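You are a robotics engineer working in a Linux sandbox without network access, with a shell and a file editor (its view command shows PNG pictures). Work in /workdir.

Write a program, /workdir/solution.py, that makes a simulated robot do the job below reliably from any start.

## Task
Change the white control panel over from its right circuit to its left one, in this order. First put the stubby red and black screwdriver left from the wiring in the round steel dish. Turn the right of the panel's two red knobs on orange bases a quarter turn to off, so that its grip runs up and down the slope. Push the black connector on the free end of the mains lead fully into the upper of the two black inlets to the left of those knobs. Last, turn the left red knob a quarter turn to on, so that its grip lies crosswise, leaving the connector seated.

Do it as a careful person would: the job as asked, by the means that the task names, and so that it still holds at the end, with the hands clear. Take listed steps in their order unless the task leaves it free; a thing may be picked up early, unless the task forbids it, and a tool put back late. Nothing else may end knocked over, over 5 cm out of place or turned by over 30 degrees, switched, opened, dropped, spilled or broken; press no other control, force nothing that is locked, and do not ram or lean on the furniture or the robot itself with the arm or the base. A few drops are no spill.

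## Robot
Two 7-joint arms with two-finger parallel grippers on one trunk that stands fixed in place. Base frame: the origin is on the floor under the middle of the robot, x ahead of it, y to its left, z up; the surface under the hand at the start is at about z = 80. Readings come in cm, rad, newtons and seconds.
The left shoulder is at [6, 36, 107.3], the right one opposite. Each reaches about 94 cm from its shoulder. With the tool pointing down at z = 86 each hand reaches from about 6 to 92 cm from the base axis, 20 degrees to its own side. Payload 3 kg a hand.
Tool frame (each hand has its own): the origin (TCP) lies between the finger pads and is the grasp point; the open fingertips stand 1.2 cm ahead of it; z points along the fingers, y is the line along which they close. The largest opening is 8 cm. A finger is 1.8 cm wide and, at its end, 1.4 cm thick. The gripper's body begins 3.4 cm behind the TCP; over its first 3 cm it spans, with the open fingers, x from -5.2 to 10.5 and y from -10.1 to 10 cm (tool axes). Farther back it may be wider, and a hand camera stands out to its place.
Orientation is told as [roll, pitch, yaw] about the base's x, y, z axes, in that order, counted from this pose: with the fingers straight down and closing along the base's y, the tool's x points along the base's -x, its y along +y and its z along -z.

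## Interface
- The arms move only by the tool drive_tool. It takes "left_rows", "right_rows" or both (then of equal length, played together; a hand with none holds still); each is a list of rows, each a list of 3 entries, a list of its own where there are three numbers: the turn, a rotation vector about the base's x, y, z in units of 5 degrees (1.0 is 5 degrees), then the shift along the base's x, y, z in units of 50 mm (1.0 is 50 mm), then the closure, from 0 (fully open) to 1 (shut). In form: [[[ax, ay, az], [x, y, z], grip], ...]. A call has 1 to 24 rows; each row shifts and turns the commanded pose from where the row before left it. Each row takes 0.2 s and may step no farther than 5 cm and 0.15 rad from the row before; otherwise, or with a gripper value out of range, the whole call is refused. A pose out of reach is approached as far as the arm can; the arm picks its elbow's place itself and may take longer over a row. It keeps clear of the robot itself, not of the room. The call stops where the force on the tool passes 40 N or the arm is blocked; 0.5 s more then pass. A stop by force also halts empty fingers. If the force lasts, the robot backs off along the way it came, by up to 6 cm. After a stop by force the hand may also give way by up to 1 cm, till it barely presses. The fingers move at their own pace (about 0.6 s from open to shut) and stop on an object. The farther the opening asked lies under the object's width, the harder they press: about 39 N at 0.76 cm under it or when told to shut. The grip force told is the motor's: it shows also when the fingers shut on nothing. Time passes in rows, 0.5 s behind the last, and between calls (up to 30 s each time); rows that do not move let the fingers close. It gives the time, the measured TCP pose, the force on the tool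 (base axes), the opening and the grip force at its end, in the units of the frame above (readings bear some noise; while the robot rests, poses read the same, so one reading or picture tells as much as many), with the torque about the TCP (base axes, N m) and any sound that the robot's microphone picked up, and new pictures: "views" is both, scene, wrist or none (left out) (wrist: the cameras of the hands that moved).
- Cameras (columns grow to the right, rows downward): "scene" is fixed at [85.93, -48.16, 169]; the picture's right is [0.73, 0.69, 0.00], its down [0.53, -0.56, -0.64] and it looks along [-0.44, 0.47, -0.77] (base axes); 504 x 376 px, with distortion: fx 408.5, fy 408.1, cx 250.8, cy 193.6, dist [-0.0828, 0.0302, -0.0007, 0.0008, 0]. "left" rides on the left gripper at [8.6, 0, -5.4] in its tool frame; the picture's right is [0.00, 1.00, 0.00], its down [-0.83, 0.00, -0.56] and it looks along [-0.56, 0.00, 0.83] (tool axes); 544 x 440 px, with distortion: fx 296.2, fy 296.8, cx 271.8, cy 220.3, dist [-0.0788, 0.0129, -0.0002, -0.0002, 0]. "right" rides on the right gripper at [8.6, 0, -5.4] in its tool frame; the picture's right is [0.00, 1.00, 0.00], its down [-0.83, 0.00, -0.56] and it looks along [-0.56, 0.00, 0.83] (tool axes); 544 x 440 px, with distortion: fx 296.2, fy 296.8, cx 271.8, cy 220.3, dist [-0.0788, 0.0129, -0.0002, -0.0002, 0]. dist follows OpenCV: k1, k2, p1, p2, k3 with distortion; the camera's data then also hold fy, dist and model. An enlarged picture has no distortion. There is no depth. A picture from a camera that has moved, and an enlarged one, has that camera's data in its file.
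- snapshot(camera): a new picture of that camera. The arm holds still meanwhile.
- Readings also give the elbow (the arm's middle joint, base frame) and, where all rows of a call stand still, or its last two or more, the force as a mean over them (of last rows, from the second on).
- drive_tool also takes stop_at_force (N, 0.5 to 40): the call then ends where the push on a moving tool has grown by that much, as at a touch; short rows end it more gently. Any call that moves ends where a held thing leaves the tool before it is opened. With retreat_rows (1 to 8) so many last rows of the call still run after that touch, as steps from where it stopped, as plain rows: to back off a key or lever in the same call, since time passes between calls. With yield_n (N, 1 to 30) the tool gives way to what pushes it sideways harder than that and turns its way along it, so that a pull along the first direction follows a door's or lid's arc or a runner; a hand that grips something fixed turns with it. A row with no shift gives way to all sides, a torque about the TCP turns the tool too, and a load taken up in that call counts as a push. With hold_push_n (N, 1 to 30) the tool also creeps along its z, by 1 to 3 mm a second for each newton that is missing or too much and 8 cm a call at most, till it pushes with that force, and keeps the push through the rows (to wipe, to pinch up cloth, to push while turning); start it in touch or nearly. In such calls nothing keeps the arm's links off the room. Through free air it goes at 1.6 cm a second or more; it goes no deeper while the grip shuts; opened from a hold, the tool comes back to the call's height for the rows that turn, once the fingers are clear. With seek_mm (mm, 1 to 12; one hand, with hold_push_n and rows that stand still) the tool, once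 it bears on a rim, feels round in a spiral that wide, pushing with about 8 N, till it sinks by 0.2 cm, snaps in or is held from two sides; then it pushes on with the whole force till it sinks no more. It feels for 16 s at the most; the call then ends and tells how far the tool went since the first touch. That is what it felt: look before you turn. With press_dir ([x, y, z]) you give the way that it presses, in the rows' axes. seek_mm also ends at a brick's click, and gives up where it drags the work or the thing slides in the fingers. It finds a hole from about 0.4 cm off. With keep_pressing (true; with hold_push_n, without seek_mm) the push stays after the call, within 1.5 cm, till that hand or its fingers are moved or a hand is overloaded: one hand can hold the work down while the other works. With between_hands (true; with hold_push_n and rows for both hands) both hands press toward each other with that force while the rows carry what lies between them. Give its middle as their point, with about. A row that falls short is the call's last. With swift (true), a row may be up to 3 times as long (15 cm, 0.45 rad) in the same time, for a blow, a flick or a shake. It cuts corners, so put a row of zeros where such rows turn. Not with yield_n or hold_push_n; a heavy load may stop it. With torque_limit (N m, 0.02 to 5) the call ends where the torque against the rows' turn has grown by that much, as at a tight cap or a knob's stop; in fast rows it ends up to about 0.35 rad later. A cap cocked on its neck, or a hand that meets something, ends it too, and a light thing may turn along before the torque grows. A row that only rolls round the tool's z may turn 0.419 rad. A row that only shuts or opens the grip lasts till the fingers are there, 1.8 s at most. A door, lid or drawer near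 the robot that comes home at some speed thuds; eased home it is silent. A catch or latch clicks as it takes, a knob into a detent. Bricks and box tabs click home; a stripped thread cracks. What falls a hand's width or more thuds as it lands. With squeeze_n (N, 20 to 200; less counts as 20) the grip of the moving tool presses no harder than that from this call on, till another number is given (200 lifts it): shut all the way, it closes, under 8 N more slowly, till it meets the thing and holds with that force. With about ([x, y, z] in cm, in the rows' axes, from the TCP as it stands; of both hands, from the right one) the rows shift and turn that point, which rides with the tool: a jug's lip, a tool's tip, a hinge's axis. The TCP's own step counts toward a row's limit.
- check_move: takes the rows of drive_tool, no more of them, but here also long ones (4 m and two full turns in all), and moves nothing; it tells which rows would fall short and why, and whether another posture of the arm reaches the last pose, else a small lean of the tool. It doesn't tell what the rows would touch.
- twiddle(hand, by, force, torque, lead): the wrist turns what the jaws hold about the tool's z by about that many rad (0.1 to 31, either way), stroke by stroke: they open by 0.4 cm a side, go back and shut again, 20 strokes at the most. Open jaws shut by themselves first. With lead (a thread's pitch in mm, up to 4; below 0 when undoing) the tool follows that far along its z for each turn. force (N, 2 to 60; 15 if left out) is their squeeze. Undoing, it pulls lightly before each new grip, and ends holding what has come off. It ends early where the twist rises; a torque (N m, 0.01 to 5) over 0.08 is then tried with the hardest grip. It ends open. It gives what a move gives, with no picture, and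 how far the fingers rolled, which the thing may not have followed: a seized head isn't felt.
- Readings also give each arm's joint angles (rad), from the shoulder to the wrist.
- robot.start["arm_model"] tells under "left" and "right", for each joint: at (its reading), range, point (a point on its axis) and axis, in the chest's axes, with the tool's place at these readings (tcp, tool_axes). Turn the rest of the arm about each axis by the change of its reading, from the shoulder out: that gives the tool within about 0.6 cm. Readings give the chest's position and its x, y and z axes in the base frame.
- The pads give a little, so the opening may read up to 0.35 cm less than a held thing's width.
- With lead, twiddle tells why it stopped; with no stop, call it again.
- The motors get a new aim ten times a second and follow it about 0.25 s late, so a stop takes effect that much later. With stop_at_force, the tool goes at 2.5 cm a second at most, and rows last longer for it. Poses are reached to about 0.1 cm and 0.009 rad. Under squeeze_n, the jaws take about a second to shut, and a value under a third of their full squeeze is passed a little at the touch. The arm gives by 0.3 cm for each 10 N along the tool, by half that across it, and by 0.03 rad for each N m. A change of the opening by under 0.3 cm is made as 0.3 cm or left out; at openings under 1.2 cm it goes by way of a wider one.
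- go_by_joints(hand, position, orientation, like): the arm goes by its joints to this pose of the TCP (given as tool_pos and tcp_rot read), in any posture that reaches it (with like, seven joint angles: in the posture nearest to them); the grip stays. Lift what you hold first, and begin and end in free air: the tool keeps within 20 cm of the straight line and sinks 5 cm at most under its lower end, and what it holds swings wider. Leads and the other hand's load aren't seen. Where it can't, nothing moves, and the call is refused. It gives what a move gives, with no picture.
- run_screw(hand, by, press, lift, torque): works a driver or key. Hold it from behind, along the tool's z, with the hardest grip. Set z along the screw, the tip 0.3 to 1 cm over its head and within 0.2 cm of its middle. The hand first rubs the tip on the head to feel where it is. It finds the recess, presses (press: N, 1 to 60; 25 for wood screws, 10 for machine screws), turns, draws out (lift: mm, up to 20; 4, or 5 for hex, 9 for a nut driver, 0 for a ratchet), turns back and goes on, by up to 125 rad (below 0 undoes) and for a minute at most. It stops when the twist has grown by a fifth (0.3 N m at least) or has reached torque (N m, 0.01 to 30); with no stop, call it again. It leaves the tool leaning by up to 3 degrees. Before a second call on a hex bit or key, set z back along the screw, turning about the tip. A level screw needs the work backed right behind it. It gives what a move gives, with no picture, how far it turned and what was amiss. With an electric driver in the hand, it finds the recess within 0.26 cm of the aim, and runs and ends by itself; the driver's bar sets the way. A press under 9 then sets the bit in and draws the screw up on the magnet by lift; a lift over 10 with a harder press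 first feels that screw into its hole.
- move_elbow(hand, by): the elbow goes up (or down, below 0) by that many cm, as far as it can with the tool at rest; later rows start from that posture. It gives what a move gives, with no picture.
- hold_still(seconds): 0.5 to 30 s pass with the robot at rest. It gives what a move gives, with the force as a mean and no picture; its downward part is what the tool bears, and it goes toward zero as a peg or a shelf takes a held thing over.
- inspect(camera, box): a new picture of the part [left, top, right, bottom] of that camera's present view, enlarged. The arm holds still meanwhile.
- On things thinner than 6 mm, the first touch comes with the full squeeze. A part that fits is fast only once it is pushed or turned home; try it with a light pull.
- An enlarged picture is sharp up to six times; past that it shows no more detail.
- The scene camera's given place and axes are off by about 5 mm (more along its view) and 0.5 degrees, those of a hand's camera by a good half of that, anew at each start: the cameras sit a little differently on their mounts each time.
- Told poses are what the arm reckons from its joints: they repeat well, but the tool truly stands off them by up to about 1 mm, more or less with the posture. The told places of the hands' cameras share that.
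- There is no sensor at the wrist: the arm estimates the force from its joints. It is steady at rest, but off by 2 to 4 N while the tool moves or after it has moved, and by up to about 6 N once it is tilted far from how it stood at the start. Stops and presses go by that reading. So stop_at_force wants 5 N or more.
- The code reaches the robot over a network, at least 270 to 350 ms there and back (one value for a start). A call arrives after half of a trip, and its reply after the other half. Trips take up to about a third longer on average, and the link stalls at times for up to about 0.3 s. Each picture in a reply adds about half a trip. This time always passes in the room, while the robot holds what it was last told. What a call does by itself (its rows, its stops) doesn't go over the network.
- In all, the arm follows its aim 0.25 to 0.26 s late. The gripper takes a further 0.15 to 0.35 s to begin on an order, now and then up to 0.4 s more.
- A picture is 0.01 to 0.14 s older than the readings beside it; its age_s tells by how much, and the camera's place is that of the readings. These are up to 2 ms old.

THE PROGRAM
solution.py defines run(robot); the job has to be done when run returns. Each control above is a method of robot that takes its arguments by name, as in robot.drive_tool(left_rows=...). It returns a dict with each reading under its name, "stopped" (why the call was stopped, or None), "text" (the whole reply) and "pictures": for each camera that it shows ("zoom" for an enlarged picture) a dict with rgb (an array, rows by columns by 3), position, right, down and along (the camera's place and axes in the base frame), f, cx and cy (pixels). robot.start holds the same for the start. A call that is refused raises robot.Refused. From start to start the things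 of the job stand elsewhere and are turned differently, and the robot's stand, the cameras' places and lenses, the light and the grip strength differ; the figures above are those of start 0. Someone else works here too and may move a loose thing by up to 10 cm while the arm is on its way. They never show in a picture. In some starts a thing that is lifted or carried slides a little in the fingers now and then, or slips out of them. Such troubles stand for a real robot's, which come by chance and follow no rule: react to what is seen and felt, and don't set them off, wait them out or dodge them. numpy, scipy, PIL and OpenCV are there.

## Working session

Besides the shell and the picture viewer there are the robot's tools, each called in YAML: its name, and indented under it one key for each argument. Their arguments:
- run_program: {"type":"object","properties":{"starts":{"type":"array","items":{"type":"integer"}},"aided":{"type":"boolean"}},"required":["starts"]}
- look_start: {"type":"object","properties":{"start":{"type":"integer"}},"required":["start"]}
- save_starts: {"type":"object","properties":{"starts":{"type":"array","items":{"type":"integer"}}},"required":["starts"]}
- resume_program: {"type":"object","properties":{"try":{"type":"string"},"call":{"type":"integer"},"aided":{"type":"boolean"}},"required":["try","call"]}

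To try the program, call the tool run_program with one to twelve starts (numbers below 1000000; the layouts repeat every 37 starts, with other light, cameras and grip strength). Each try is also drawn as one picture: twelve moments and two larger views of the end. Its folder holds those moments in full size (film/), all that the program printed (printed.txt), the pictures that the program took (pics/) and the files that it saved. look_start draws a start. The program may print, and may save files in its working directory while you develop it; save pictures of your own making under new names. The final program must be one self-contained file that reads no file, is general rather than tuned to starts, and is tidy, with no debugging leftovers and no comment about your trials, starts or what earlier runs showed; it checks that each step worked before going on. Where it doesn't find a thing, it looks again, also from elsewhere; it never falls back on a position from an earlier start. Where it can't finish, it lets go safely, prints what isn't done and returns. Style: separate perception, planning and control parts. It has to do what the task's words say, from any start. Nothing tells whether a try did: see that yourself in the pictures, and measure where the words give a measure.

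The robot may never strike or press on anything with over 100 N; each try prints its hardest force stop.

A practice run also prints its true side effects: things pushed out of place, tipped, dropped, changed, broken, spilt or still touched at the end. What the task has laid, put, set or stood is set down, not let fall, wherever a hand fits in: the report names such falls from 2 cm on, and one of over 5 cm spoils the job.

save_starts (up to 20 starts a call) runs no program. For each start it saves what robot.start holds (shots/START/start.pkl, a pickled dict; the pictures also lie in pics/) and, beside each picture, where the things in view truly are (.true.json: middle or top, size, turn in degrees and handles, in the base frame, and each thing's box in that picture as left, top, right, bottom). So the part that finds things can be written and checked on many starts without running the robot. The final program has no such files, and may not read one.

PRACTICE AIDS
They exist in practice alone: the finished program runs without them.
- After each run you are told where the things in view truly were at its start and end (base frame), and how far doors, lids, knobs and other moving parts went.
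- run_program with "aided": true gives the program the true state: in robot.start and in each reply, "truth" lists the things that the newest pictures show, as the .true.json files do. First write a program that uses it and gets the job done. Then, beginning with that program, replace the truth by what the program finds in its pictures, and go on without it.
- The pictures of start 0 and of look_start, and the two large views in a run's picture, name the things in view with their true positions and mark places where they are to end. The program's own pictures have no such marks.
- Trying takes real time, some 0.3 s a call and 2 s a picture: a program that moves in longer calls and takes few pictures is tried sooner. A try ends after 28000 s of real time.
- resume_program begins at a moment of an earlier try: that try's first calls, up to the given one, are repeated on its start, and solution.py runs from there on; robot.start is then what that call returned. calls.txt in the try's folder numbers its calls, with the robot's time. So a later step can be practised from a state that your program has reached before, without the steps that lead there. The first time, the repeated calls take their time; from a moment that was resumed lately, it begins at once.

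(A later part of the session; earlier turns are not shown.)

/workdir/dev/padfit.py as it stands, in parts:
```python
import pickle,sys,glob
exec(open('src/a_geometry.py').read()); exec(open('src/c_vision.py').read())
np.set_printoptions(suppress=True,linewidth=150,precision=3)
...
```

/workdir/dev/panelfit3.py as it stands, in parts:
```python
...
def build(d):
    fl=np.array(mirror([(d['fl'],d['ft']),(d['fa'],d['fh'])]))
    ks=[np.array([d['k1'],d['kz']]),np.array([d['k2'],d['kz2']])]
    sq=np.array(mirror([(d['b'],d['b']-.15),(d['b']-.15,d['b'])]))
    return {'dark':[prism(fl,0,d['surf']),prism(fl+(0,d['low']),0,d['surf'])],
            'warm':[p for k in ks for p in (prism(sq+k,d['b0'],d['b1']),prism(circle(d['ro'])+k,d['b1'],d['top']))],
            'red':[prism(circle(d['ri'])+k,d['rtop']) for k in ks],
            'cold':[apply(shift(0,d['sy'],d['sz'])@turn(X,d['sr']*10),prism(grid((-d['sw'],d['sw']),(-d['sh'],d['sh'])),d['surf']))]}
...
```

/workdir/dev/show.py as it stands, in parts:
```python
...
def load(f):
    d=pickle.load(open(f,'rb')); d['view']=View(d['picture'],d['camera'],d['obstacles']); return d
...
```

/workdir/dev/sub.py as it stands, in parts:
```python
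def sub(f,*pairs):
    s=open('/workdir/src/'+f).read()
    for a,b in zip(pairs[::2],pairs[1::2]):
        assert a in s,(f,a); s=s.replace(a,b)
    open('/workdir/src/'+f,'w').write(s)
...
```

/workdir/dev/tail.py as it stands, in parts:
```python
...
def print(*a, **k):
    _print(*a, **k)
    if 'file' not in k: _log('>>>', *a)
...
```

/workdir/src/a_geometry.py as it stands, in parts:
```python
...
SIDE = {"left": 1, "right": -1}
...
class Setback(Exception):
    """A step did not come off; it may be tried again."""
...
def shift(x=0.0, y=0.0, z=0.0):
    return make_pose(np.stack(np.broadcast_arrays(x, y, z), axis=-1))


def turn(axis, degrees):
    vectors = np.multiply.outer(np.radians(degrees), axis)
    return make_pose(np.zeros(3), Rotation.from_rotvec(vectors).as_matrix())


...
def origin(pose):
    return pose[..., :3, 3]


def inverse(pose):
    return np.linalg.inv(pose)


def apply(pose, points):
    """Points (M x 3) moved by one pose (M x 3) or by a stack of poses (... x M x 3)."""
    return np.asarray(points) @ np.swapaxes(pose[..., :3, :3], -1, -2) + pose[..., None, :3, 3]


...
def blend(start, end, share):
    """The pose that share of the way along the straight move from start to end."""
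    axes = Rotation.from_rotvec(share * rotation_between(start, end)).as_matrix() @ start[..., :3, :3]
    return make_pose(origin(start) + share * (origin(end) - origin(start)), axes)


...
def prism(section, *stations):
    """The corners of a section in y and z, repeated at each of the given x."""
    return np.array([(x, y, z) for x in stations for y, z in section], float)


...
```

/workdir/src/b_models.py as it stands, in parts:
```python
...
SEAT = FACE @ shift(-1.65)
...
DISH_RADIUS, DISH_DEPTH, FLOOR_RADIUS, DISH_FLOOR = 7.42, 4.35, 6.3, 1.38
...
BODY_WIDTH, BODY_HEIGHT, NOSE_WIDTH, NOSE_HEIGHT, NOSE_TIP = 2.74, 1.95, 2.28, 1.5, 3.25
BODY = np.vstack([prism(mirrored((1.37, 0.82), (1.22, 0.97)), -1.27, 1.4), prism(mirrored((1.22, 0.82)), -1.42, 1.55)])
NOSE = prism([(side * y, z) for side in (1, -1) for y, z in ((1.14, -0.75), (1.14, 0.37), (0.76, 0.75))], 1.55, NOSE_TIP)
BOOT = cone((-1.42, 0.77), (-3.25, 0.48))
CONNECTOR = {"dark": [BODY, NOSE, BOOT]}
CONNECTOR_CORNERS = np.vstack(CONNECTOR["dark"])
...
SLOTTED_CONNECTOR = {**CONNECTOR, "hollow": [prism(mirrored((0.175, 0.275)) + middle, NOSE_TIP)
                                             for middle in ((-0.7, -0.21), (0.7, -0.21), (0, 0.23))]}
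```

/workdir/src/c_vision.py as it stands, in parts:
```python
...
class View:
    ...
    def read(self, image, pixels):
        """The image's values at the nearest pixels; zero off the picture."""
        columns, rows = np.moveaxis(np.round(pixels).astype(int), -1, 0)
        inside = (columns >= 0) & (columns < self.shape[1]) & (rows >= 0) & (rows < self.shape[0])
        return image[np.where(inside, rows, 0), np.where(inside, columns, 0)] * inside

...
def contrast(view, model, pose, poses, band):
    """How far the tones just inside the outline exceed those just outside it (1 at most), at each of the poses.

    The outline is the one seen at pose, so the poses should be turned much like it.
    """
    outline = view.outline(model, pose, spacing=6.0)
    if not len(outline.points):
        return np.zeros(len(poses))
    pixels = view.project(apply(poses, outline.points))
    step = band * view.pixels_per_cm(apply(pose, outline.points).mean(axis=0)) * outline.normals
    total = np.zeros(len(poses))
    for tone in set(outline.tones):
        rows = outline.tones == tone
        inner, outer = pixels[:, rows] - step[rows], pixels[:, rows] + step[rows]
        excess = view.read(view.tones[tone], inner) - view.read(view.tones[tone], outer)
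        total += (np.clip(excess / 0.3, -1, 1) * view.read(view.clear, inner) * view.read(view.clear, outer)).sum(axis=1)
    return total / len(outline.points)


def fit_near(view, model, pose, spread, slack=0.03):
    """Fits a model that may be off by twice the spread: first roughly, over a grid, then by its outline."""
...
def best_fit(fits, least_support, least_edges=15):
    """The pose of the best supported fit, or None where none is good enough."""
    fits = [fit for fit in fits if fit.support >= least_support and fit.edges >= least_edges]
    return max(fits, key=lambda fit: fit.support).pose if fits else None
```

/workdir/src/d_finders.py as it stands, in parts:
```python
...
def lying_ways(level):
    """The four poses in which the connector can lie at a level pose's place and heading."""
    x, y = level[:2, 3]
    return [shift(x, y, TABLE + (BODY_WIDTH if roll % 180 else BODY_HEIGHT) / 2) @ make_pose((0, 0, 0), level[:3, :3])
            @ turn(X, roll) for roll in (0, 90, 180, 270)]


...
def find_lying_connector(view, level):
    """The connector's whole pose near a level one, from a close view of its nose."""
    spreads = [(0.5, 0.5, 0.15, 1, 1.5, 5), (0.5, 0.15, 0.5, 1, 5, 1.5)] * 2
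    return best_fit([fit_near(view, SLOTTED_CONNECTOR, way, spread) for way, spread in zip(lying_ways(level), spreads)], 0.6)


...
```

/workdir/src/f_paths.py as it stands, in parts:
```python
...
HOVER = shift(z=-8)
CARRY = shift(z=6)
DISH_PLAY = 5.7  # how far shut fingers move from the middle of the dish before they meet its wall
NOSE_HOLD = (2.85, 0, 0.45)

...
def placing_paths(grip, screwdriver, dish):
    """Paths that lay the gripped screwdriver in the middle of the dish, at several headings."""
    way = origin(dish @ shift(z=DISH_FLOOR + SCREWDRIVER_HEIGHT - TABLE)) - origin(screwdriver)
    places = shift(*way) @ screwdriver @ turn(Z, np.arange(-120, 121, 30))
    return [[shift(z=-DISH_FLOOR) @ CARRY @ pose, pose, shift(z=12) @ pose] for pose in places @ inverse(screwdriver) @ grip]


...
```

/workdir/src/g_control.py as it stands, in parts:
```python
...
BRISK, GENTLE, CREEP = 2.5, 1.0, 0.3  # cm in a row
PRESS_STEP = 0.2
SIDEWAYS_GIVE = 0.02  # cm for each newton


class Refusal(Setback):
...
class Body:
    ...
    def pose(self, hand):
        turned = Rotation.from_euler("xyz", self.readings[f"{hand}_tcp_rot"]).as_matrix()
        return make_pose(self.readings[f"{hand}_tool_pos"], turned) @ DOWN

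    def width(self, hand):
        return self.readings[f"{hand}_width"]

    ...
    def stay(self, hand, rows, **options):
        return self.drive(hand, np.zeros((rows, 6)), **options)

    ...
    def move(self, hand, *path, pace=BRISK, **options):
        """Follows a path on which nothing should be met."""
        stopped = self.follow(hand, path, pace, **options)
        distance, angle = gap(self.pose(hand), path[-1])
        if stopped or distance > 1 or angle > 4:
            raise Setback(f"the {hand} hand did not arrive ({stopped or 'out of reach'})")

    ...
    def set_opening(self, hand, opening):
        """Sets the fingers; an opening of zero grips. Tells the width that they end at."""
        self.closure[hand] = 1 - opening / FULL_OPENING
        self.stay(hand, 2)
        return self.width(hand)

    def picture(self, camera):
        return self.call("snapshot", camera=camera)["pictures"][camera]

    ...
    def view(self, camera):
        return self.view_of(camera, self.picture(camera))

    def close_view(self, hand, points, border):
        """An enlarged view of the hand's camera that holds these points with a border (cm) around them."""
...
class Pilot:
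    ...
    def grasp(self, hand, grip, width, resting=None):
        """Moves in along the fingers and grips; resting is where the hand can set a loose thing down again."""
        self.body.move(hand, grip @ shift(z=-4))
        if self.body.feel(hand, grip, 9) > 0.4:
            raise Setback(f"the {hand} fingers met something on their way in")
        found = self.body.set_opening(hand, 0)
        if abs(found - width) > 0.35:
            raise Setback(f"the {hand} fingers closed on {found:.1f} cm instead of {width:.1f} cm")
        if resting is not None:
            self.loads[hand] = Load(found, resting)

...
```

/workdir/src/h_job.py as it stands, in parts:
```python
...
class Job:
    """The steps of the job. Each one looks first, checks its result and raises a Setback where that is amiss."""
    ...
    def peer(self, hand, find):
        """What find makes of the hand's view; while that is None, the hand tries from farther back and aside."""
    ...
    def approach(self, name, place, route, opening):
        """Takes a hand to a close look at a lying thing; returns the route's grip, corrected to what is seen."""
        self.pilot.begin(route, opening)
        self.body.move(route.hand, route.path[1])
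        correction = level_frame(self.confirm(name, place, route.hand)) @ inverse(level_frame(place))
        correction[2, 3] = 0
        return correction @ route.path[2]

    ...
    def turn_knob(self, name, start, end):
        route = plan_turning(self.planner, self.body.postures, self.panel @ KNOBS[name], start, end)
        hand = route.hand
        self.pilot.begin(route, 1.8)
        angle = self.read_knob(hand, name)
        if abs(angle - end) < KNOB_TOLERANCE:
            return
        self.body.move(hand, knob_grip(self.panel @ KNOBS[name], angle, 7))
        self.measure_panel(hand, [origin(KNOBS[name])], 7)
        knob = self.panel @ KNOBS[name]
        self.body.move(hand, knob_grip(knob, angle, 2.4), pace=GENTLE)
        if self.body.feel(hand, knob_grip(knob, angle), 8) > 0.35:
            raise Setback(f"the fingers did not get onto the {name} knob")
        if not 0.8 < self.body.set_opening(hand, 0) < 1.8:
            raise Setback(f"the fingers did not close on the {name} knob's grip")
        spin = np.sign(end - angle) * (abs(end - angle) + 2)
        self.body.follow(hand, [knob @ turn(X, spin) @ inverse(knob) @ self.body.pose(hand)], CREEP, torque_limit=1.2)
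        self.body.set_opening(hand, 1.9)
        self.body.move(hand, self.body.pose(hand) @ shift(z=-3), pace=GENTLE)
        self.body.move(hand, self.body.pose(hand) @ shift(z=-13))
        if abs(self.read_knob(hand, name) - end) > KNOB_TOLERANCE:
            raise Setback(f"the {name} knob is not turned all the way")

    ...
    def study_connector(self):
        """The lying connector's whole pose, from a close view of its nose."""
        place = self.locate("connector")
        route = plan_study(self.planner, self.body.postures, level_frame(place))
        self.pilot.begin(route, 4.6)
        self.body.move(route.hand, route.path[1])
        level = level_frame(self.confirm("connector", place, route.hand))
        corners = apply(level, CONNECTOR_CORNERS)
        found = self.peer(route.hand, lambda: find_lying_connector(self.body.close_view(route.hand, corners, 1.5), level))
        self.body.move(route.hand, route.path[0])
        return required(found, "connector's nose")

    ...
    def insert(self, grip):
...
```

resume_program:
  try: "027_start56"
  call: 118

```text
start 56: the program ran to its end; ended at 250 s after 2 calls; force stops 0; side effects: iso a is still touched; lead cord is still touched; picture: runs/028_start56/film.png
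truly, at the start (base frame, cm): stubby screwdriver middle [41.5, -4.9, 81.6], turned -76.0 degrees; steel parts dish middle [27.4, -22.4, 82.1], turned -128.0 degrees; right isolator knob middle [74.1, -17.6, 100.6], turned to 90.0 degrees (shut 0.0, open 90.0); mains lead connector middle [47.8, 29.4, 81.0], turned 0.0 degrees; upper power inlet middle [77.4, 0.1, 99.6], turned -90.0 degrees; left isolator knob middle [74.0, -9.3, 100.6], turned to 0.0 degrees (shut 0.0, open 90.0); fifth selector knob middle [80.0, -18.2, 105.3], turned to 0.0 degrees (shut 0.0, open 45.0); fourth selector knob middle [80.0, -11.5, 105.3], turned to 0.0 degrees (shut 0.0, open 45.0); first selector knob middle [80.0, 8.6, 105.3], turned to 0.0 degrees (shut 0.0, open 45.0); earth leakage switch middle [85.2, -12.5, 109.5], turned to -0.0 degrees (shut 0.0, open 76.0); first breaker switch middle [85.2, 9.4, 109.5], turned to -0.0 degrees (shut 0.0, open 76.0); twelfth breaker switch middle [85.2, -10.4, 109.5], turned to -0.0 degrees (shut 0.0, open 76.0); supply changeover knob middle [76.0, -27.1, 90.5], turned to -45.0 degrees (shut -45.0, open 45.0); second breaker switch middle [85.2, 7.6, 109.5], turned to -0.0 degrees (shut 0.0, open 76.0); steel armature plate middle [68.6, -10.1, 92.0], turned -90.0 degrees; orange earth leakage test button middle [87.8, -12.4, 111.6], slid to -0.0 (shut 0.0, open 0.2)
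truly, at the end (base frame, cm): stubby screwdriver middle [27.6, -22.5, 82.8], turned -86.0 degrees; steel parts dish middle [27.4, -22.4, 82.1], turned -128.0 degrees; right isolator knob middle [74.1, -17.6, 100.6], turned to 0.0 degrees (shut 0.0, open 90.0); mains lead connector middle [75.5, 0.1, 101.5], turned -90.0 degrees; upper power inlet middle [77.4, 0.1, 99.6], turned -90.0 degrees; left isolator knob middle [74.0, -9.3, 100.6], turned to -0.0 degrees (shut 0.0, open 90.0); fourth selector knob middle [80.0, -11.5, 105.3], turned to 0.0 degrees (shut 0.0, open 45.0); third selector knob middle [80.0, -4.8, 105.3], turned to 0.0 degrees (shut 0.0, open 45.0); steel armature plate middle [68.6, -10.1, 92.0], turned -90.0 degrees; fifth selector knob middle [80.0, -18.2, 105.3], turned to 0.0 degrees (shut 0.0, open 45.0); second selector knob middle [80.0, 1.9, 105.3], turned to 0.0 degrees (shut 0.0, open 45.0); eleventh breaker switch middle [85.2, -8.6, 109.5], turned to -0.0 degrees (shut 0.0, open 76.0); twelfth breaker switch middle [85.2, -10.4, 109.5], turned to -0.0 degrees (shut 0.0, open 76.0); tenth breaker switch middle [85.2, -6.8, 109.5], turned to -0.0 degrees (shut 0.0, open 76.0); earth leakage switch middle [85.2, -12.5, 109.5], turned to -0.0 degrees (shut 0.0, open 76.0); sixth breaker switch middle [85.2, 0.4, 109.5], turned to -0.0 degrees (shut 0.0, open 76.0)
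truly, parts that move: right isolator knob turns from 0 (shut) to 90 (open) degrees: 90 at the start, -0 to 90 on the way, 0 at the end; left isolator knob turns from 0 (shut) to 90 (open) degrees: 0 at the start, 0 to 0 on the way, -0 at the end; fifth selector knob turns from 0 (shut) to 45 (open) degrees: 0 at the start, 0 to 0 on the way, 0 at the end; fourth selector knob turns from 0 (shut) to 45 (open) degrees: 0 at the start, 0 to 0 on the way, 0 at the end; first selector knob turns from 0 (shut) to 45 (open) degrees: 0 at the start, 0 to 0 on the way, 0 at the end; earth leakage switch turns from 0 (shut) to 76 (open) degrees: -0 at the start, -0 to -0 on the way, -0 at the end; first breaker switch turns from 0 (shut) to 76 (open) degrees: -0 at the start, -0 to -0 on the way, -0 at the end; twelfth breaker switch turns from 0 (shut) to 76 (open) degrees: -0 at the start, -0 to -0 on the way, -0 at the end
before [72.87, -9.44, 101.81] [  -6.1   43.9 -178.3] [-0.8, 3.7, 1.1] [-0.47, 0.0, -0.24] 1.78 0.0 None None 245.9
soft [72.82, -9.5, 101.82] [  -6.5   44.1 -179.7] [-1.7, 1.0, 0.5] [-0.51, -0.03, -0.52] 1.39 17.9 None None 248.3
full [72.82, -9.49, 101.82] [  -6.5   44.1 -179.9] [-1.4, 1.1, 0.4] [-0.59, -0.29, -0.49] 1.39 36.8 None None 249.7
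ean force: [-1.94, 0.97, 0.58]
right_ft_torque: [-0.59, -0.29, -0.49]
right_width: 1.39
right_grasp_force: 36.8
right_joint angles: [0.195, 0.389, 0.117, 1.913, -1.086, 0.143, -1.876]
right_elbow: [25.01, -31.28, 133.39]
right joints allow a turn about the tool's z of: [5.76, -1.745]
chest position: [-0.01, -0.02, 107.3]
chest axes: [[1.0, 0.0, 0.0001], [0.0, 1.0, 0.0001], [-0.0001, -0.0001, 1.0]]
```

```bash
cd /workdir && cp -r src src_bak3 && cat dev/sub.py && python - <<'E'
import sys; sys.path.insert(0,'dev')
from sub import sub
sub('src/g_control.py',
'''    def picture(self, camera):''',
'''    def pinch(self, hand):
        """Grips something fixed, softly at first while the hand centres itself on it. Tells the width."""
        self.closure[hand] = 1.0
        try:
            self.stay(hand, 6, squeeze_n=SOFT_SQUEEZE, yield_n=5)
        finally:
            self.stay(hand, 3, squeeze_n=FULL_SQUEEZE)
        return self.width(hand)

    def picture(self, camera):''',
'''SIDEWAYS_GIVE = 0.02  # cm for each newton
''','''SIDEWAYS_GIVE = 0.02  # cm for each newton
SOFT_SQUEEZE, FULL_SQUEEZE = 20, 200
''',
'''        found = self.body.set_opening(hand, 0)
''','''        found = self.body.pinch(hand) if resting is None else self.body.set_opening(hand, 0)
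''')
sub('src/h_job.py','0.8 < self.body.set_opening(hand, 0) < 1.8','0.8 < self.body.pinch(hand) < 1.8',
'''        corners = apply(level, CONNECTOR_CORNERS)
        found = self.peer(route.hand, lambda: find_lying_connector(self.body.close_view(route.hand, corners, 1.5), level))
        self.body.move(route.hand, route.path[0])
''','''        hand, corners = route.hand, apply(level, CONNECTOR_CORNERS)
        found = self.peer(hand, lambda: find_lying_connector(self.body.close_view(hand, corners, 1.5), level))
        self.body.move(hand, route.path[0])
''')
sub('src/c_vision.py',
'''        total += (np.clip(excess / 0.3, -1, 1) * view.read(view.clear, inner) * view.read(view.clear, outer)).sum(axis=1)
''','''        shown = view.read(view.clear, inner) * view.read(view.clear, outer)
        total += (np.clip(excess / 0.3, -1, 1) * shown).sum(axis=1)
''')
sub('src/d_finders.py',
'''    return best_fit([fit_near(view, SLOTTED_CONNECTOR, way, spread) for way, spread in zip(lying_ways(level), spreads)], 0.6)
''','''    fits = [fit_near(view, SLOTTED_CONNECTOR, way, spread) for way, spread in zip(lying_ways(level), spreads)]
    return best_fit(fits, 0.6)
''')
sub('src/f_paths.py',
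'''    places = shift(*way) @ screwdriver @ turn(Z, np.arange(-120, 121, 30))
    return [[shift(z=-DISH_FLOOR) @ CARRY @ pose, pose, shift(z=12) @ pose] for pose in places @ inverse(screwdriver) @ grip]
''','''    poses = shift(*way) @ screwdriver @ turn(Z, np.arange(-120, 121, 30)) @ inverse(screwdriver) @ grip
    return [[OVER_RIM @ pose, pose, shift(z=12) @ pose] for pose in poses]
''',
'''CARRY = shift(z=6)
''','''CARRY = shift(z=6)
OVER_RIM = shift(z=-DISH_FLOOR) @ CARRY
''')
sub('src/h_job.py','shift(z=-DISH_FLOOR) @ CARRY @ pose','OVER_RIM @ pose')
E
cat > build.sh <<'E'
#!/bin/bash
# ./build.sh dev|final
cd /workdir
python - <<'P' > solution.py
import glob
print('\n\n\n'.join(open(f).read().strip('\n') for f in sorted(glob.glob('/workdir/src/[a-y]_*.py'))))
P
if [ "$1" = dev ]; then
python - <<'P' >> solution.py
import re
names=re.findall(r'^def (\w+)\(',open('/workdir/src/d_finders.py').read(),re.M)
print('\nWATCHED =',[n for n in names if n not in ('within','before','lying_ways','ring_scores')])
P
cat dev/tail.py >> solution.py
fi
python -m py_compile solution.py && wc -l solution.py
E
./build.sh final; awk 'length>120{print FILENAME": "FNR": "length}' solution.py; python -m pyflakes solution.py 2>&1 | head; python - <<'E'
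import ast,re
src=open('/workdir/solution.py').read()
t=ast.parse(src)
names=set()
for n in ast.walk(t):
    if isinstance(n,(ast.FunctionDef,ast.ClassDef)): names.add(n.name)
for n in t.body:
    if isinstance(n,ast.Assign):
        for x in ast.walk(n.targets[0]):
            if isinstance(x,ast.Name): names.add(x.id)
    if isinstance(n,(ast.Import,ast.ImportFrom)):
        for a in n.names: names.add(a.asname or a.name)
print([n for n in names if len(re.findall(r'\b'+n+r'\b',src))<2])
E
cat dev/scen1.py
```

```text
def sub(f,*pairs):
    s=open('/workdir/src/'+f).read()
    for a,b in zip(pairs[::2],pairs[1::2]):
        assert a in s,(f,a); s=s.replace(a,b)
    open('/workdir/src/'+f,'w').write(s)
def swap(f,a,b,new):
    s=open('/workdir/src/'+f).read(); i=s.index(a); j=s.index(b,i) if b else len(s)
    open('/workdir/src/'+f,'w').write(s[:i]+new+s[j:])
1486 solution.py
solution.py: 197: 121
solution.py: 391: 121
solution.py: 552: 125
solution.py: 759: 125
solution.py: 1351: 122
python3.13: No module named pyflakes
[]

# ---- scenario: lay the screwdriver against the dish first
_stow = Job.stow_screwdriver
_DONE = []
def _scenario(self):
    if not _DONE and self.places.get("screwdriver") is not None:

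        s, d = self.locate("screwdriver"), self.locate("dish")
        route = plan_stowing(self.planner, self.body.postures, s, d)
        hand, grip = route.hand, self.approach("screwdriver", s, route, 5.6)
        self.pilot.grasp(hand, grip, HANDLE_WIDTH, grip)
        self.body.move(hand, CARRY @ grip)
        side = unit(grip[:3, 1] * (1, 1, 0))
        side = side * np.sign(side[0])
        goal = grip.copy(); goal[:2, 3] = (origin(d) + 11.1 * side)[:2]
        self.body.move(hand, CARRY @ goal); self.pilot.lower(hand, goal)
        self.body.set_opening(hand, 4.0); self.body.move(hand, CARRY @ goal, pace=GENTLE)
        self.body.set_opening(hand, 0)
        far = shift(*(4.5 * side + 0.5 * s[:3, 0])) @ goal
        self.body.move(hand, CARRY @ far, far)
        self.body.follow(hand, [shift(*-3.3 * side) @ far], CREEP)
        self.body.move(hand, far, CARRY @ far)
        self.pilot.free_hands()
        print("scenario set"); _DONE.append(1)
    if not _DONE: self.locate("screwdriver"); raise Setback("again")
    _stow(self)
    print("stowed"); self.pilot.free_hands(); raise SystemExit
Job.stow_screwdriver = _scenario
_run2 = run
def run(robot):
    try: _run2(robot)
    except SystemExit: passTraceback (most recent call last):
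  File "<stdin>", line 3, in <module>
  File "/workdir/dev/sub.py", line 2, in sub
    s=open('/workdir/src/'+f).read()
      ~~~~^^^^^^^^^^^^^^^^^^^
FileNotFoundError: [Errno 2] No such file or directory: '/workdir/src/src/g_control.py'
```

```bash
cd /workdir && python - <<'E'
import sys; sys.path.insert(0,'dev')
from sub import sub
sub('g_control.py',
'''    def picture(self, camera):''',
'''    def pinch(self, hand):
        """Grips something fixed, softly at first while the hand centres itself on it. Tells the width."""
        self.closure[hand] = 1.0
        try:
            self.stay(hand, 6, squeeze_n=SOFT_SQUEEZE, yield_n=5)
        finally:
            self.stay(hand, 3, squeeze_n=FULL_SQUEEZE)
        return self.width(hand)

    def picture(self, camera):''',
'''SIDEWAYS_GIVE = 0.02  # cm for each newton
''','''SIDEWAYS_GIVE = 0.02  # cm for each newton
SOFT_SQUEEZE, FULL_SQUEEZE = 20, 200
''',
'''        found = self.body.set_opening(hand, 0)
''','''        found = self.body.pinch(hand) if resting is None else self.body.set_opening(hand, 0)
''')
sub('h_job.py','0.8 < self.body.set_opening(hand, 0) < 1.8','0.8 < self.body.pinch(hand) < 1.8',
'''        corners = apply(level, CONNECTOR_CORNERS)
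        found = self.peer(route.hand, lambda: find_lying_connector(self.body.close_view(route.hand, corners, 1.5), level))
        self.body.move(route.hand, route.path[0])
''','''        hand, corners = route.hand, apply(level, CONNECTOR_CORNERS)
        found = self.peer(hand, lambda: find_lying_connector(self.body.close_view(hand, corners, 1.5), level))
        self.body.move(hand, route.path[0])
''')
sub('c_vision.py',
'''        total += (np.clip(excess / 0.3, -1, 1) * view.read(view.clear, inner) * view.read(view.clear, outer)).sum(axis=1)
''','''        shown = view.read(view.clear, inner) * view.read(view.clear, outer)
        total += (np.clip(excess / 0.3, -1, 1) * shown).sum(axis=1)
''')
sub('d_finders.py',
'''    return best_fit([fit_near(view, SLOTTED_CONNECTOR, way, spread) for way, spread in zip(lying_ways(level), spreads)], 0.6)
''','''    fits = [fit_near(view, SLOTTED_CONNECTOR, way, spread) for way, spread in zip(lying_ways(level), spreads)]
    return best_fit(fits, 0.6)
''')
sub('f_paths.py',
'''    places = shift(*way) @ screwdriver @ turn(Z, np.arange(-120, 121, 30))
    return [[shift(z=-DISH_FLOOR) @ CARRY @ pose, pose, shift(z=12) @ pose] for pose in places @ inverse(screwdriver) @ grip]
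''','''    poses = shift(*way) @ screwdriver @ turn(Z, np.arange(-120, 121, 30)) @ inverse(screwdriver) @ grip
    return [[OVER_RIM @ pose, pose, shift(z=12) @ pose] for pose in poses]
''',
'''CARRY = shift(z=6)
''','''CARRY = shift(z=6)
OVER_RIM = shift(z=-DISH_FLOOR) @ CARRY
''')
sub('h_job.py','shift(z=-DISH_FLOOR) @ CARRY @ pose','OVER_RIM @ pose')
sub('b_models.py',
'''NOSE = prism([(side * y, z) for side in (1, -1) for y, z in ((1.14, -0.75), (1.14, 0.37), (0.76, 0.75))], 1.55, NOSE_TIP)
''','''NOSE_SECTION = [(side * y, z) for side in (1, -1) for y, z in ((1.14, -0.75), (1.14, 0.37), (0.76, 0.75))]
NOSE = prism(NOSE_SECTION, 1.55, NOSE_TIP)
''')
E
./build.sh final; awk 'length>120{print FILENAME": "FNR": "length}' solution.py
cat > dev/scen2.py <<'E'

# ---- scenario: the connector leaves the fingers once, at a chosen stage
_STAGES = ['lift', 'carry', 'handed', 'blank', 'front', 'carry_half']
_STAGE = _STAGES[SCEN % len(_STAGES)] if (SCEN := int(abs(0))) else None
_DROPPED = []
def _drop(self, hand):
    _DROPPED.append(1)
    print('scenario: drop at', _STAGE, origin(self.body.pose(hand)))
    self.body.closure[hand] = 0.4; self.body.stay(hand, 5)
    self.body.closure[hand] = 1.0; self.body.stay(hand, 5)
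    raise Setback('scenario slip')
_pick = Job.pick_connector
def _pick2(self, route, grip, connector):
    if _DROPPED or _STAGE not in ('lift', 'carry', 'carry_half'): return _pick(self, route, grip, connector)
    tool = self.approach("connector", connector, route, grip.width + 1.9)
    self.pilot.grasp(grip.hand, tool, grip.width, tool)
    self.body.move(grip.hand, CARRY @ tool, pace=GENTLE)
    if _STAGE == 'carry': self.body.move(grip.hand, route.path[-1])
    if _STAGE == 'carry_half': self.body.move(grip.hand, blend(CARRY @ tool, route.path[-1], 0.5))
    _drop(self, grip.hand)
Job.pick_connector = _pick2
_insert = Job.insert
def _insert2(self, grip):
    if _DROPPED: return _insert(self, grip)
    hand, held = grip.hand, inverse(grip.pose)
    blank = self.panel @ SEAT @ shift(-4.5, 5 - 2 * SIDE[hand])
    if _STAGE in ('blank', 'front'): self.body.move(hand, blank @ shift(-6) @ inverse(held))
    if _STAGE == 'front': self.body.move(hand, self.panel @ SEAT @ shift(-4.5) @ inverse(held))
    _drop(self, hand)
Job.insert = _insert2
_run2 = run
def run(robot):
    global _STAGE
    _STAGE = _STAGES[int(abs(robot.start['left_tool_pos'][0]) * 100 + abs(robot.start['right_tool_pos'][1]) * 100) % len(_STAGES)]
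    print('stage', _STAGE)
    _run2(robot)
E
sed -i '/^_STAGE = _STAGES\[SCEN/c\_STAGE = None' dev/scen2.py; ./build.sh dev; cat dev/scen2.py >> solution.py; python -m py_compile solution.py
python - <<'E'
import pickle
S=['lift', 'carry', 'handed', 'blank', 'front', 'carry_half']
for s in range(37):
    st=pickle.load(open(f'/workdir/shots/{s}/start.pkl','rb'))
    print(s,S[int(abs(st['left_tool_pos'][0]) * 100 + abs(st['right_tool_pos'][1]) * 100) % 6],end='; ')
E
```

```text
1500 solution.py
1567 solution.py
0 front; 1 carry; 2 carry; 3 front; 4 handed; 5 carry_half; 6 front; 7 front; 8 carry_half; 9 front; 10 lift; 11 handed; 12 carry; 13 carry; 14 lift; 15 carry_half; 16 front; 17 front; 18 lift; 19 blank; 20 blank; 21 blank; 22 handed; 23 front; 24 lift; 25 front; 26 carry_half; 27 carry_half; 28 carry; 29 front; 30 carry_half; 31 carry_half; 32 carry_half; 33 carry_half; 34 carry_half; 35 lift; 36 front; 
```

run_program:
  starts: [10,1,5,4,19,0]
  aided: true

```text
start 10: the program ran to its end; ended at 314 s after 155 calls; force stops 0; side effects: none; picture: runs/029_start10/film.png
truly, at the start (base frame, cm): stubby screwdriver middle [44.0, 0.9, 81.6], turned -173.0 degrees; steel parts dish middle [31.9, -22.6, 82.1], turned 54.0 degrees; right isolator knob middle [79.1, -12.6, 100.6], turned to 90.0 degrees (shut 0.0, open 90.0); mains lead connector middle [52.8, 34.4, 81.0], turned 0.0 degrees; upper power inlet middle [82.4, 5.1, 99.6], turned -90.0 degrees; left isolator knob middle [79.0, -4.3, 100.6], turned to 0.0 degrees (shut 0.0, open 90.0); first selector knob middle [85.0, 13.6, 105.3], turned to 0.0 degrees (shut 0.0, open 45.0); fifth selector knob middle [85.0, -13.2, 105.3], turned to 0.0 degrees (shut 0.0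, open 45.0); first breaker switch middle [90.2, 14.4, 109.5], turned to -0.0 degrees (shut 0.0, open 76.0); second breaker switch middle [90.2, 12.6, 109.5], turned to -0.0 degrees (shut 0.0, open 76.0); third breaker switch middle [90.2, 10.8, 109.5], turned to -0.0 degrees (shut 0.0, open 76.0); fourth selector knob middle [85.0, -6.5, 105.3], turned to 0.0 degrees (shut 0.0, open 45.0); second selector knob middle [85.0, 6.9, 105.3], turned to 0.0 degrees (shut 0.0, open 45.0); fourth breaker switch middle [90.2, 9.0, 109.5], turned to -0.0 degrees (shut 0.0, open 76.0); earth leakage switch middle [90.2, -7.5, 109.5], turned to -0.0 degrees (shut 0.0, open 76.0); fifth breaker switch middle [90.2, 7.2, 109.5], turned to -0.0 degrees (shut 0.0, open 76.0)
truly, at the end (base frame, cm): stubby screwdriver middle [32.0, -22.7, 83.0], turned -176.0 degrees; steel parts dish middle [31.9, -22.6, 82.1], turned 54.0 degrees; right isolator knob middle [79.1, -12.6, 100.6], turned to 0.1 degrees (shut 0.0, open 90.0); mains lead connector middle [80.5, 5.1, 101.5], turned -90.0 degrees; upper power inlet middle [82.4, 5.1, 99.6], turned -90.0 degrees; left isolator knob middle [79.0, -4.3, 100.5], turned to 90.0 degrees (shut 0.0, open 90.0)
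truly, parts that move: right isolator knob turns from 0 (shut) to 90 (open) degrees: 90 at the start, -0 to 90 on the way, 0.1 at the end; left isolator knob turns from 0 (shut) to 90 (open) degrees: 0 at the start, 0 to 90 on the way, 90 at the end; first selector knob turns from 0 (shut) to 45 (open) degrees: 0 at the start, 0 to 0 on the way, 0 at the end; fifth selector knob turns from 0 (shut) to 45 (open) degrees: 0 at the start, 0 to 0 on the way, 0 at the end; first breaker switch turns from 0 (shut) to 76 (open) degrees: -0 at the start, -0 to -0 on the way, -0 at the end; second breaker switch turns from 0 (shut) to 76 (open) degrees: -0 at the start, -0 to -0 on the way, -0 at the end; third breaker switch turns from 0 (shut) to 76 (open) degrees: -0 at the start, -0 to -0 on the way, -0 at the end; fourth selector knob turns from 0 (shut) to 45 (open) degrees: 0 at the start, 0 to 0 on the way, 0 at the end
stage lift
scenario: drop at lift [52.73 35.69 87.57]
Setback: scenario slip
The job is done.
calls 154 clock 313.6 real 466

start 1: the program ran to its end; ended at 384 s after 165 calls; force stops 0; side effects: none; picture: runs/029_start1/film.png
truly, at the start (base frame, cm): stubby screwdriver middle [24.5, -7.7, 81.6], turned 27.0 degrees; steel parts dish middle [40.3, -28.1, 82.1], turned -153.0 degrees; right isolator knob middle [74.1, -17.6, 100.6], turned to 90.0 degrees (shut 0.0, open 90.0); mains lead connector middle [47.8, 29.4, 81.0], turned 0.0 degrees; upper power inlet middle [77.4, 0.1, 99.6], turned -90.0 degrees; left isolator knob middle [74.0, -9.3, 100.6], turned to 0.0 degrees (shut 0.0, open 90.0); first selector knob middle [80.0, 8.6, 105.3], turned to 0.0 degrees (shut 0.0, open 45.0); second selector knob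 middle [80.0, 1.9, 105.3], turned to 0.0 degrees (shut 0.0, open 45.0); first breaker switch middle [85.2, 9.4, 109.5], turned to -0.0 degrees (shut 0.0, open 76.0); fifth selector knob middle [80.0, -18.2, 105.3], turned to 0.0 degrees (shut 0.0, open 45.0); second breaker switch middle [85.2, 7.6, 109.5], turned to -0.0 degrees (shut 0.0, open 76.0); third breaker switch middle [85.2, 5.8, 109.5], turned to -0.0 degrees (shut 0.0, open 76.0); fourth breaker switch middle [85.2, 4.0, 109.5], turned to -0.0 degrees (shut 0.0, open 76.0); fifth breaker switch middle [85.2, 2.2, 109.5], turned to -0.0 degrees (shut 0.0, open 76.0); fourth selector knob middle [80.0, -11.5, 105.3], turned to 0.0 degrees (shut 0.0, open 45.0)
truly, at the end (base frame, cm): stubby screwdriver middle [39.4, -28.2, 82.8], turned 37.0 degrees; steel parts dish middle [40.3, -28.1, 82.1], turned -153.0 degrees; right isolator knob middle [74.1, -17.6, 100.6], turned to -0.0 degrees (shut 0.0, open 90.0); mains lead connector middle [75.5, 0.1, 101.5], turned -90.0 degrees; upper power inlet middle [77.4, 0.1, 99.6], turned -90.0 degrees; left isolator knob middle [74.0, -9.3, 100.5], turned to 90.0 degrees (shut 0.0, open 90.0)
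truly, parts that move: right isolator knob turns from 0 (shut) to 90 (open) degrees: 90 at the start, -0 to 90 on the way, -0 at the end; left isolator knob turns from 0 (shut) to 90 (open) degrees: 0 at the start, 0 to 90 on the way, 90 at the end; first selector knob turns from 0 (shut) to 45 (open) degrees: 0 at the start, 0 to 0 on the way, 0 at the end; second selector knob turns from 0 (shut) to 45 (open) degrees: 0 at the start, 0 to 0 on the way, 0 at the end; first breaker switch turns from 0 (shut) to 76 (open) degrees: -0 at the start, -0 to -0 on the way, -0 at the end; fifth selector knob turns from 0 (shut) to 45 (open) degrees: 0 at the start, 0 to 0 on the way, 0 at the end; second breaker switch turns from 0 (shut) to 76 (open) degrees: -0 at the start, -0 to -0 on the way, -0 at the end; third breaker switch turns from 0 (shut) to 76 (open) degrees: -0 at the start, -0 to -0 on the way, -0 at the end
stage carry
Setback: what the left hand held slipped out
scenario: drop at carry [51.28 11.15 99.03]
Setback: scenario slip
The job is done.
calls 165 clock 384.3 real 650

start 5: the program ran to its end; ended at 321 s after 154 calls; force stops 0; side effects: none; picture: runs/029_start5/film.png
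truly, at the start (base frame, cm): stubby screwdriver middle [44.9, 5.1, 81.6], turned -43.0 degrees; steel parts dish middle [29.4, 1.1, 82.1], turned -89.0 degrees; right isolator knob middle [79.1, -12.6, 100.6], turned to 90.0 degrees (shut 0.0, open 90.0); mains lead connector middle [52.8, 34.4, 81.0], turned 0.0 degrees; upper power inlet middle [82.4, 5.1, 99.6], turned -90.0 degrees; left isolator knob middle [79.0, -4.3, 100.6], turned to 0.0 degrees (shut 0.0, open 90.0); fifth selector knob middle [85.0, -13.2, 105.3], turned to 0.0 degrees (shut 0.0, open 45.0); fourth selector knob middle [85.0, -6.5, 105.3], turned to 0.0 degrees (shut 0.0, open 45.0); steel armature plate middle [73.6, -5.1, 92.0], turned -90.0 degrees; earth leakage switch middle [90.2, -7.5, 109.5], turned to -0.0 degrees (shut 0.0, open 76.0); third selector knob middle [85.0, 0.2, 105.3], turned to 0.0 degrees (shut 0.0, open 45.0); twelfth breaker switch middle [90.2, -5.4, 109.5], turned to -0.0 degrees (shut 0.0, open 76.0); eleventh breaker switch middle [90.2, -3.6, 109.5], turned to -0.0 degrees (shut 0.0, open 76.0); orange earth leakage test button middle [92.8, -7.4, 111.6], slid to -0.0 (shut 0.0, open 0.2); supply changeover knob middle [81.0, -22.1, 90.5], turned to -45.0 degrees (shut -45.0, open 45.0); tenth breaker switch middle [90.2, -1.8, 109.5], turned to -0.0 degrees (shut 0.0, open 76.0)
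truly, at the end (base frame, cm): stubby screwdriver middle [29.4, 1.2, 83.0], turned -73.0 degrees; steel parts dish middle [29.4, 1.1, 82.1], turned -89.0 degrees; right isolator knob middle [79.1, -12.6, 100.6], turned to -0.0 degrees (shut 0.0, open 90.0); mains lead connector middle [80.5, 5.1, 101.5], turned -90.0 degrees; upper power inlet middle [82.4, 5.1, 99.6], turned -90.0 degrees; left isolator knob middle [79.0, -4.3, 100.5], turned to 90.0 degrees (shut 0.0, open 90.0)
truly, parts that move: right isolator knob turns from 0 (shut) to 90 (open) degrees: 90 at the start, -0 to 90 on the way, -0 at the end; left isolator knob turns from 0 (shut) to 90 (open) degrees: 0 at the start, 0 to 90 on the way, 90 at the end; fifth selector knob turns from 0 (shut) to 45 (open) degrees: 0 at the start, 0 to 0 on the way, 0 at the end; fourth selector knob turns from 0 (shut) to 45 (open) degrees: 0 at the start, 0 to 0 on the way, 0 at the end; earth leakage switch turns from 0 (shut) to 76 (open) degrees: -0 at the start, -0 to -0 on the way, -0 at the end; third selector knob turns from 0 (shut) to 45 (open) degrees: 0 at the start, 0 to 0 on the way, 0 at the end; twelfth breaker switch turns from 0 (shut) to 76 (open) degrees: -0 at the start, -0 to -0 on the way, -0 at the end; eleventh breaker switch turns from 0 (shut) to 76 (open) degrees: -0 at the start, -0 to -0 on the way, -0 at the end
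stage carry_half
scenario: drop at carry_half [54.66 14.58 93.3 ]
Setback: scenario slip
The job is done.
calls 154 clock 320.6 real 520

start 4: the program ran to its end; ended at 370 s after 179 calls; force stops 1, the hardest at 40 N; side effects: none; picture: runs/029_start4/film.png
truly, at the start (base frame, cm): stubby screwdriver middle [39.6, 10.9, 81.6], turned -82.0 degrees; steel parts dish middle [49.0, -19.1, 82.1], turned -144.0 degrees; right isolator knob middle [84.1, -7.6, 100.6], turned to 90.0 degrees (shut 0.0, open 90.0); mains lead connector middle [57.8, 39.4, 81.0], turned 0.0 degrees; upper power inlet middle [87.4, 10.1, 99.6], turned -90.0 degrees; left isolator knob middle [84.0, 0.7, 100.6], turned to 0.0 degrees (shut 0.0, open 90.0); fifth selector knob middle [90.0, -8.2, 105.3], turned to 0.0 degrees (shut 0.0, open 45.0); fourth selector knob middle [90.0, -1.5, 105.3], turned to 0.0 degrees (shut 0.0, open 45.0); supply changeover knob middle [86.0, -17.1, 90.5], turned to -45.0 degrees (shut -45.0, open 45.0)
truly, at the end (base frame, cm): stubby screwdriver middle [48.9, -19.1, 83.0], turned -104.0 degrees; steel parts dish middle [49.0, -19.1, 82.1], turned -144.0 degrees; right isolator knob middle [84.1, -7.6, 100.6], turned to 0.0 degrees (shut 0.0, open 90.0); mains lead connector middle [85.5, 10.1, 101.5], turned -90.0 degrees; upper power inlet middle [87.4, 10.1, 99.6], turned -90.0 degrees; left isolator knob middle [84.0, 0.7, 100.5], turned to 89.5 degrees (shut 0.0, open 90.0)
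truly, parts that move: right isolator knob turns from 0 (shut) to 90 (open) degrees: 90 at the start, -0 to 90 on the way, 0 at the end; left isolator knob turns from 0 (shut) to 90 (open) degrees: 0 at the start, 0 to 90 on the way, 89.5 at the end; fifth selector knob turns from 0 (shut) to 45 (open) degrees: 0 at the start, 0 to 0 on the way, 0 at the end; fourth selector knob turns from 0 (shut) to 45 (open) degrees: 0 at the start, 0 to 0 on the way, 0 at the end; supply changeover knob turns from -45 (shut) to 45 (open) degrees: -45 at the start, -45 to -45 on the way, -45 at the end; first selector knob turns from 0 (shut) to 45 (open) degrees: 0 at the start, 0 to 0 on the way, 0 at the end; third selector knob turns from 0 (shut) to 45 (open) degrees: 0 at the start, 0 to 0 on the way, 0 at the end; second selector knob turns from 0 (shut) to 45 (open) degrees: 0 at the start, 0 to 0 on the way, 0 at the end
stage handed
Setback: the screwdriver has moved
Setback: the screwdriver has moved
scenario: drop at handed [53.24  4.15 99.31]
Setback: scenario slip
The job is done.
calls 179 clock 369.4 real 608

start 19: the program ran to its end; ended at 897 s after 449 calls; force stops 0; side effects: lead connector was dropped, not set down; picture: runs/029_start19/film.png
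truly, at the start (base frame, cm): stubby screwdriver middle [41.5, -4.9, 81.6], turned -76.0 degrees; steel parts dish middle [27.4, -22.4, 82.1], turned -128.0 degrees; right isolator knob middle [74.1, -17.6, 100.6], turned to 90.0 degrees (shut 0.0, open 90.0); mains lead connector middle [47.8, 29.4, 81.0], turned 0.0 degrees; upper power inlet middle [77.4, 0.1, 99.6], turned -90.0 degrees; left isolator knob middle [74.0, -9.3, 100.6], turned to 0.0 degrees (shut 0.0, open 90.0); fifth selector knob middle [80.0, -18.2, 105.3], turned to 0.0 degrees (shut 0.0, open 45.0); first selector knob middle [80.0, 8.6, 105.3], turned to 0.0 degrees (shut 0.0, open 45.0); fourth selector knob middle [80.0, -11.5, 105.3], turned to 0.0 degrees (shut 0.0, open 45.0); first breaker switch middle [85.2, 9.4, 109.5], turned to -0.0 degrees (shut 0.0, open 76.0); second breaker switch middle [85.2, 7.6, 109.5], turned to -0.0 degrees (shut 0.0, open 76.0); earth leakage switch middle [85.2, -12.5, 109.5], turned to -0.0 degrees (shut 0.0, open 76.0); third breaker switch middle [85.2, 5.8, 109.5], turned to -0.0 degrees (shut 0.0, open 76.0); twelfth breaker switch middle [85.2, -10.4, 109.5], turned to -0.0 degrees (shut 0.0, open 76.0); fourth breaker switch middle [85.2, 4.0, 109.5], turned to -0.0 degrees (shut 0.0, open 76.0); third selector knob middle [80.0, -4.8, 105.3], turned to 0.0 degrees (shut 0.0, open 45.0)
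truly, at the end (base frame, cm): stubby screwdriver middle [27.7, -22.6, 83.0], turned -76.0 degrees; steel parts dish middle [27.4, -22.4, 82.1], turned -128.0 degrees; right isolator knob middle [74.1, -17.6, 100.6], turned to -0.0 degrees (shut 0.0, open 90.0); mains lead connector middle [67.8, 13.6, 92.8], turned -90.0 degrees; upper power inlet middle [77.4, 0.1, 99.6], turned -90.0 degrees; left isolator knob middle [74.0, -9.3, 100.6], turned to 0.0 degrees (shut 0.0, open 90.0)
truly, parts that move: right isolator knob turns from 0 (shut) to 90 (open) degrees: 90 at the start, -0 to 90 on the way, -0 at the end; left isolator knob turns from 0 (shut) to 90 (open) degrees: 0 at the start, 0 to 0 on the way, 0 at the end; fifth selector knob turns from 0 (shut) to 45 (open) degrees: 0 at the start, 0 to 0 on the way, 0 at the end; first selector knob turns from 0 (shut) to 45 (open) degrees: 0 at the start, 0 to 0 on the way, 0 at the end; fourth selector knob turns from 0 (shut) to 45 (open) degrees: 0 at the start, 0 to 0 on the way, 0 at the end; first breaker switch turns from 0 (shut) to 76 (open) degrees: -0 at the start, -0 to -0 on the way, -0 at the end; second breaker switch turns from 0 (shut) to 76 (open) degrees: -0 at the start, -0 to -0 on the way, -0 at the end; earth leakage switch turns from 0 (shut) to 76 (open) degrees: -0 at the start, -0 to -0 on the way, -0 at the end
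stage blank
scenario: drop at blank [ 67.56   6.85 109.66]
Setback: scenario slip
Setback: the connector was not seen
Setback: the connector was not seen
Setback: the connector was not seen
Setback: the connector was not seen
Setback: the connector was not seen
Setback: the connector was not seen
Setback: the connector was not seen
Setback: the connector was not seen
Setback: the connector was not seen
Setback: the connector was not seen
Setback: the connector was not seen
Not done: plug the connector into the upper inlet; turn the left knob on
calls 449 clock 896.9 real 1159

start 0: the program ran to its end; ended at 360 s after 171 calls; force stops 0; side effects: none; picture: runs/029_start0/film.png
truly, at the start (base frame, cm): stubby screwdriver middle [24.4, -9.1, 81.6], turned 99.0 degrees; steel parts dish middle [28.9, -32.8, 82.1], turned 91.0 degrees; right isolator knob middle [74.1, -22.6, 100.6], turned to 90.0 degrees (shut 0.0, open 90.0); mains lead connector middle [47.8, 24.4, 81.0], turned 0.0 degrees; upper power inlet middle [77.4, -4.9, 99.6], turned -90.0 degrees; left isolator knob middle [74.0, -14.3, 100.6], turned to 0.0 degrees (shut 0.0, open 90.0); first selector knob middle [80.0, 3.6, 105.3], turned to 0.0 degrees (shut 0.0, open 45.0); first breaker switch middle [85.2, 4.4, 109.5], turned to -0.0 degrees (shut 0.0, open 76.0); second breaker switch middle [85.2, 2.6, 109.5], turned to -0.0 degrees (shut 0.0, open 76.0); third breaker switch middle [85.2, 0.8, 109.5], turned to -0.0 degrees (shut 0.0, open 76.0); fourth breaker switch middle [85.2, -1.0, 109.5], turned to -0.0 degrees (shut 0.0, open 76.0); second selector knob middle [80.0, -3.1, 105.3], turned to 0.0 degrees (shut 0.0, open 45.0); fifth breaker switch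 middle [85.2, -2.8, 109.5], turned to -0.0 degrees (shut 0.0, open 76.0); sixth breaker switch middle [85.2, -4.6, 109.5], turned to -0.0 degrees (shut 0.0, open 76.0); seventh breaker switch middle [85.2, -6.4, 109.5], turned to -0.0 degrees (shut 0.0, open 76.0); fifth selector knob middle [80.0, -23.2, 105.3], turned to 0.0 degrees (shut 0.0, open 45.0)
truly, at the end (base frame, cm): stubby screwdriver middle [28.9, -32.9, 83.0], turned 98.0 degrees; steel parts dish middle [28.9, -32.8, 82.1], turned 91.0 degrees; right isolator knob middle [74.1, -22.6, 100.6], turned to -0.0 degrees (shut 0.0, open 90.0); mains lead connector middle [75.5, -4.9, 101.5], turned -90.0 degrees; upper power inlet middle [77.4, -4.9, 99.6], turned -90.0 degrees; left isolator knob middle [74.0, -14.3, 100.5], turned to 90.0 degrees (shut 0.0, open 90.0)
truly, parts that move: right isolator knob turns from 0 (shut) to 90 (open) degrees: 90 at the start, -0 to 90 on the way, -0 at the end; left isolator knob turns from 0 (shut) to 90 (open) degrees: 0 at the start, 0 to 90 on the way, 90 at the end; first selector knob turns from 0 (shut) to 45 (open) degrees: 0 at the start, 0 to 0 on the way, 0 at the end; first breaker switch turns from 0 (shut) to 76 (open) degrees: -0 at the start, -0 to -0 on the way, -0 at the end; second breaker switch turns from 0 (shut) to 76 (open) degrees: -0 at the start, -0 to -0 on the way, -0 at the end; third breaker switch turns from 0 (shut) to 76 (open) degrees: -0 at the start, -0 to -0 on the way, -0 at the end; fourth breaker switch turns from 0 (shut) to 76 (open) degrees: -0 at the start, -0 to -0 on the way, -0 at the end; second selector knob turns from 0 (shut) to 45 (open) degrees: 0 at the start, 0 to 0 on the way, 0 at the end
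stage front
scenario: drop at front [ 71.68  -4.96 105.36]
Setback: scenario slip
The job is done.
calls 171 clock 359.6 real 585
```

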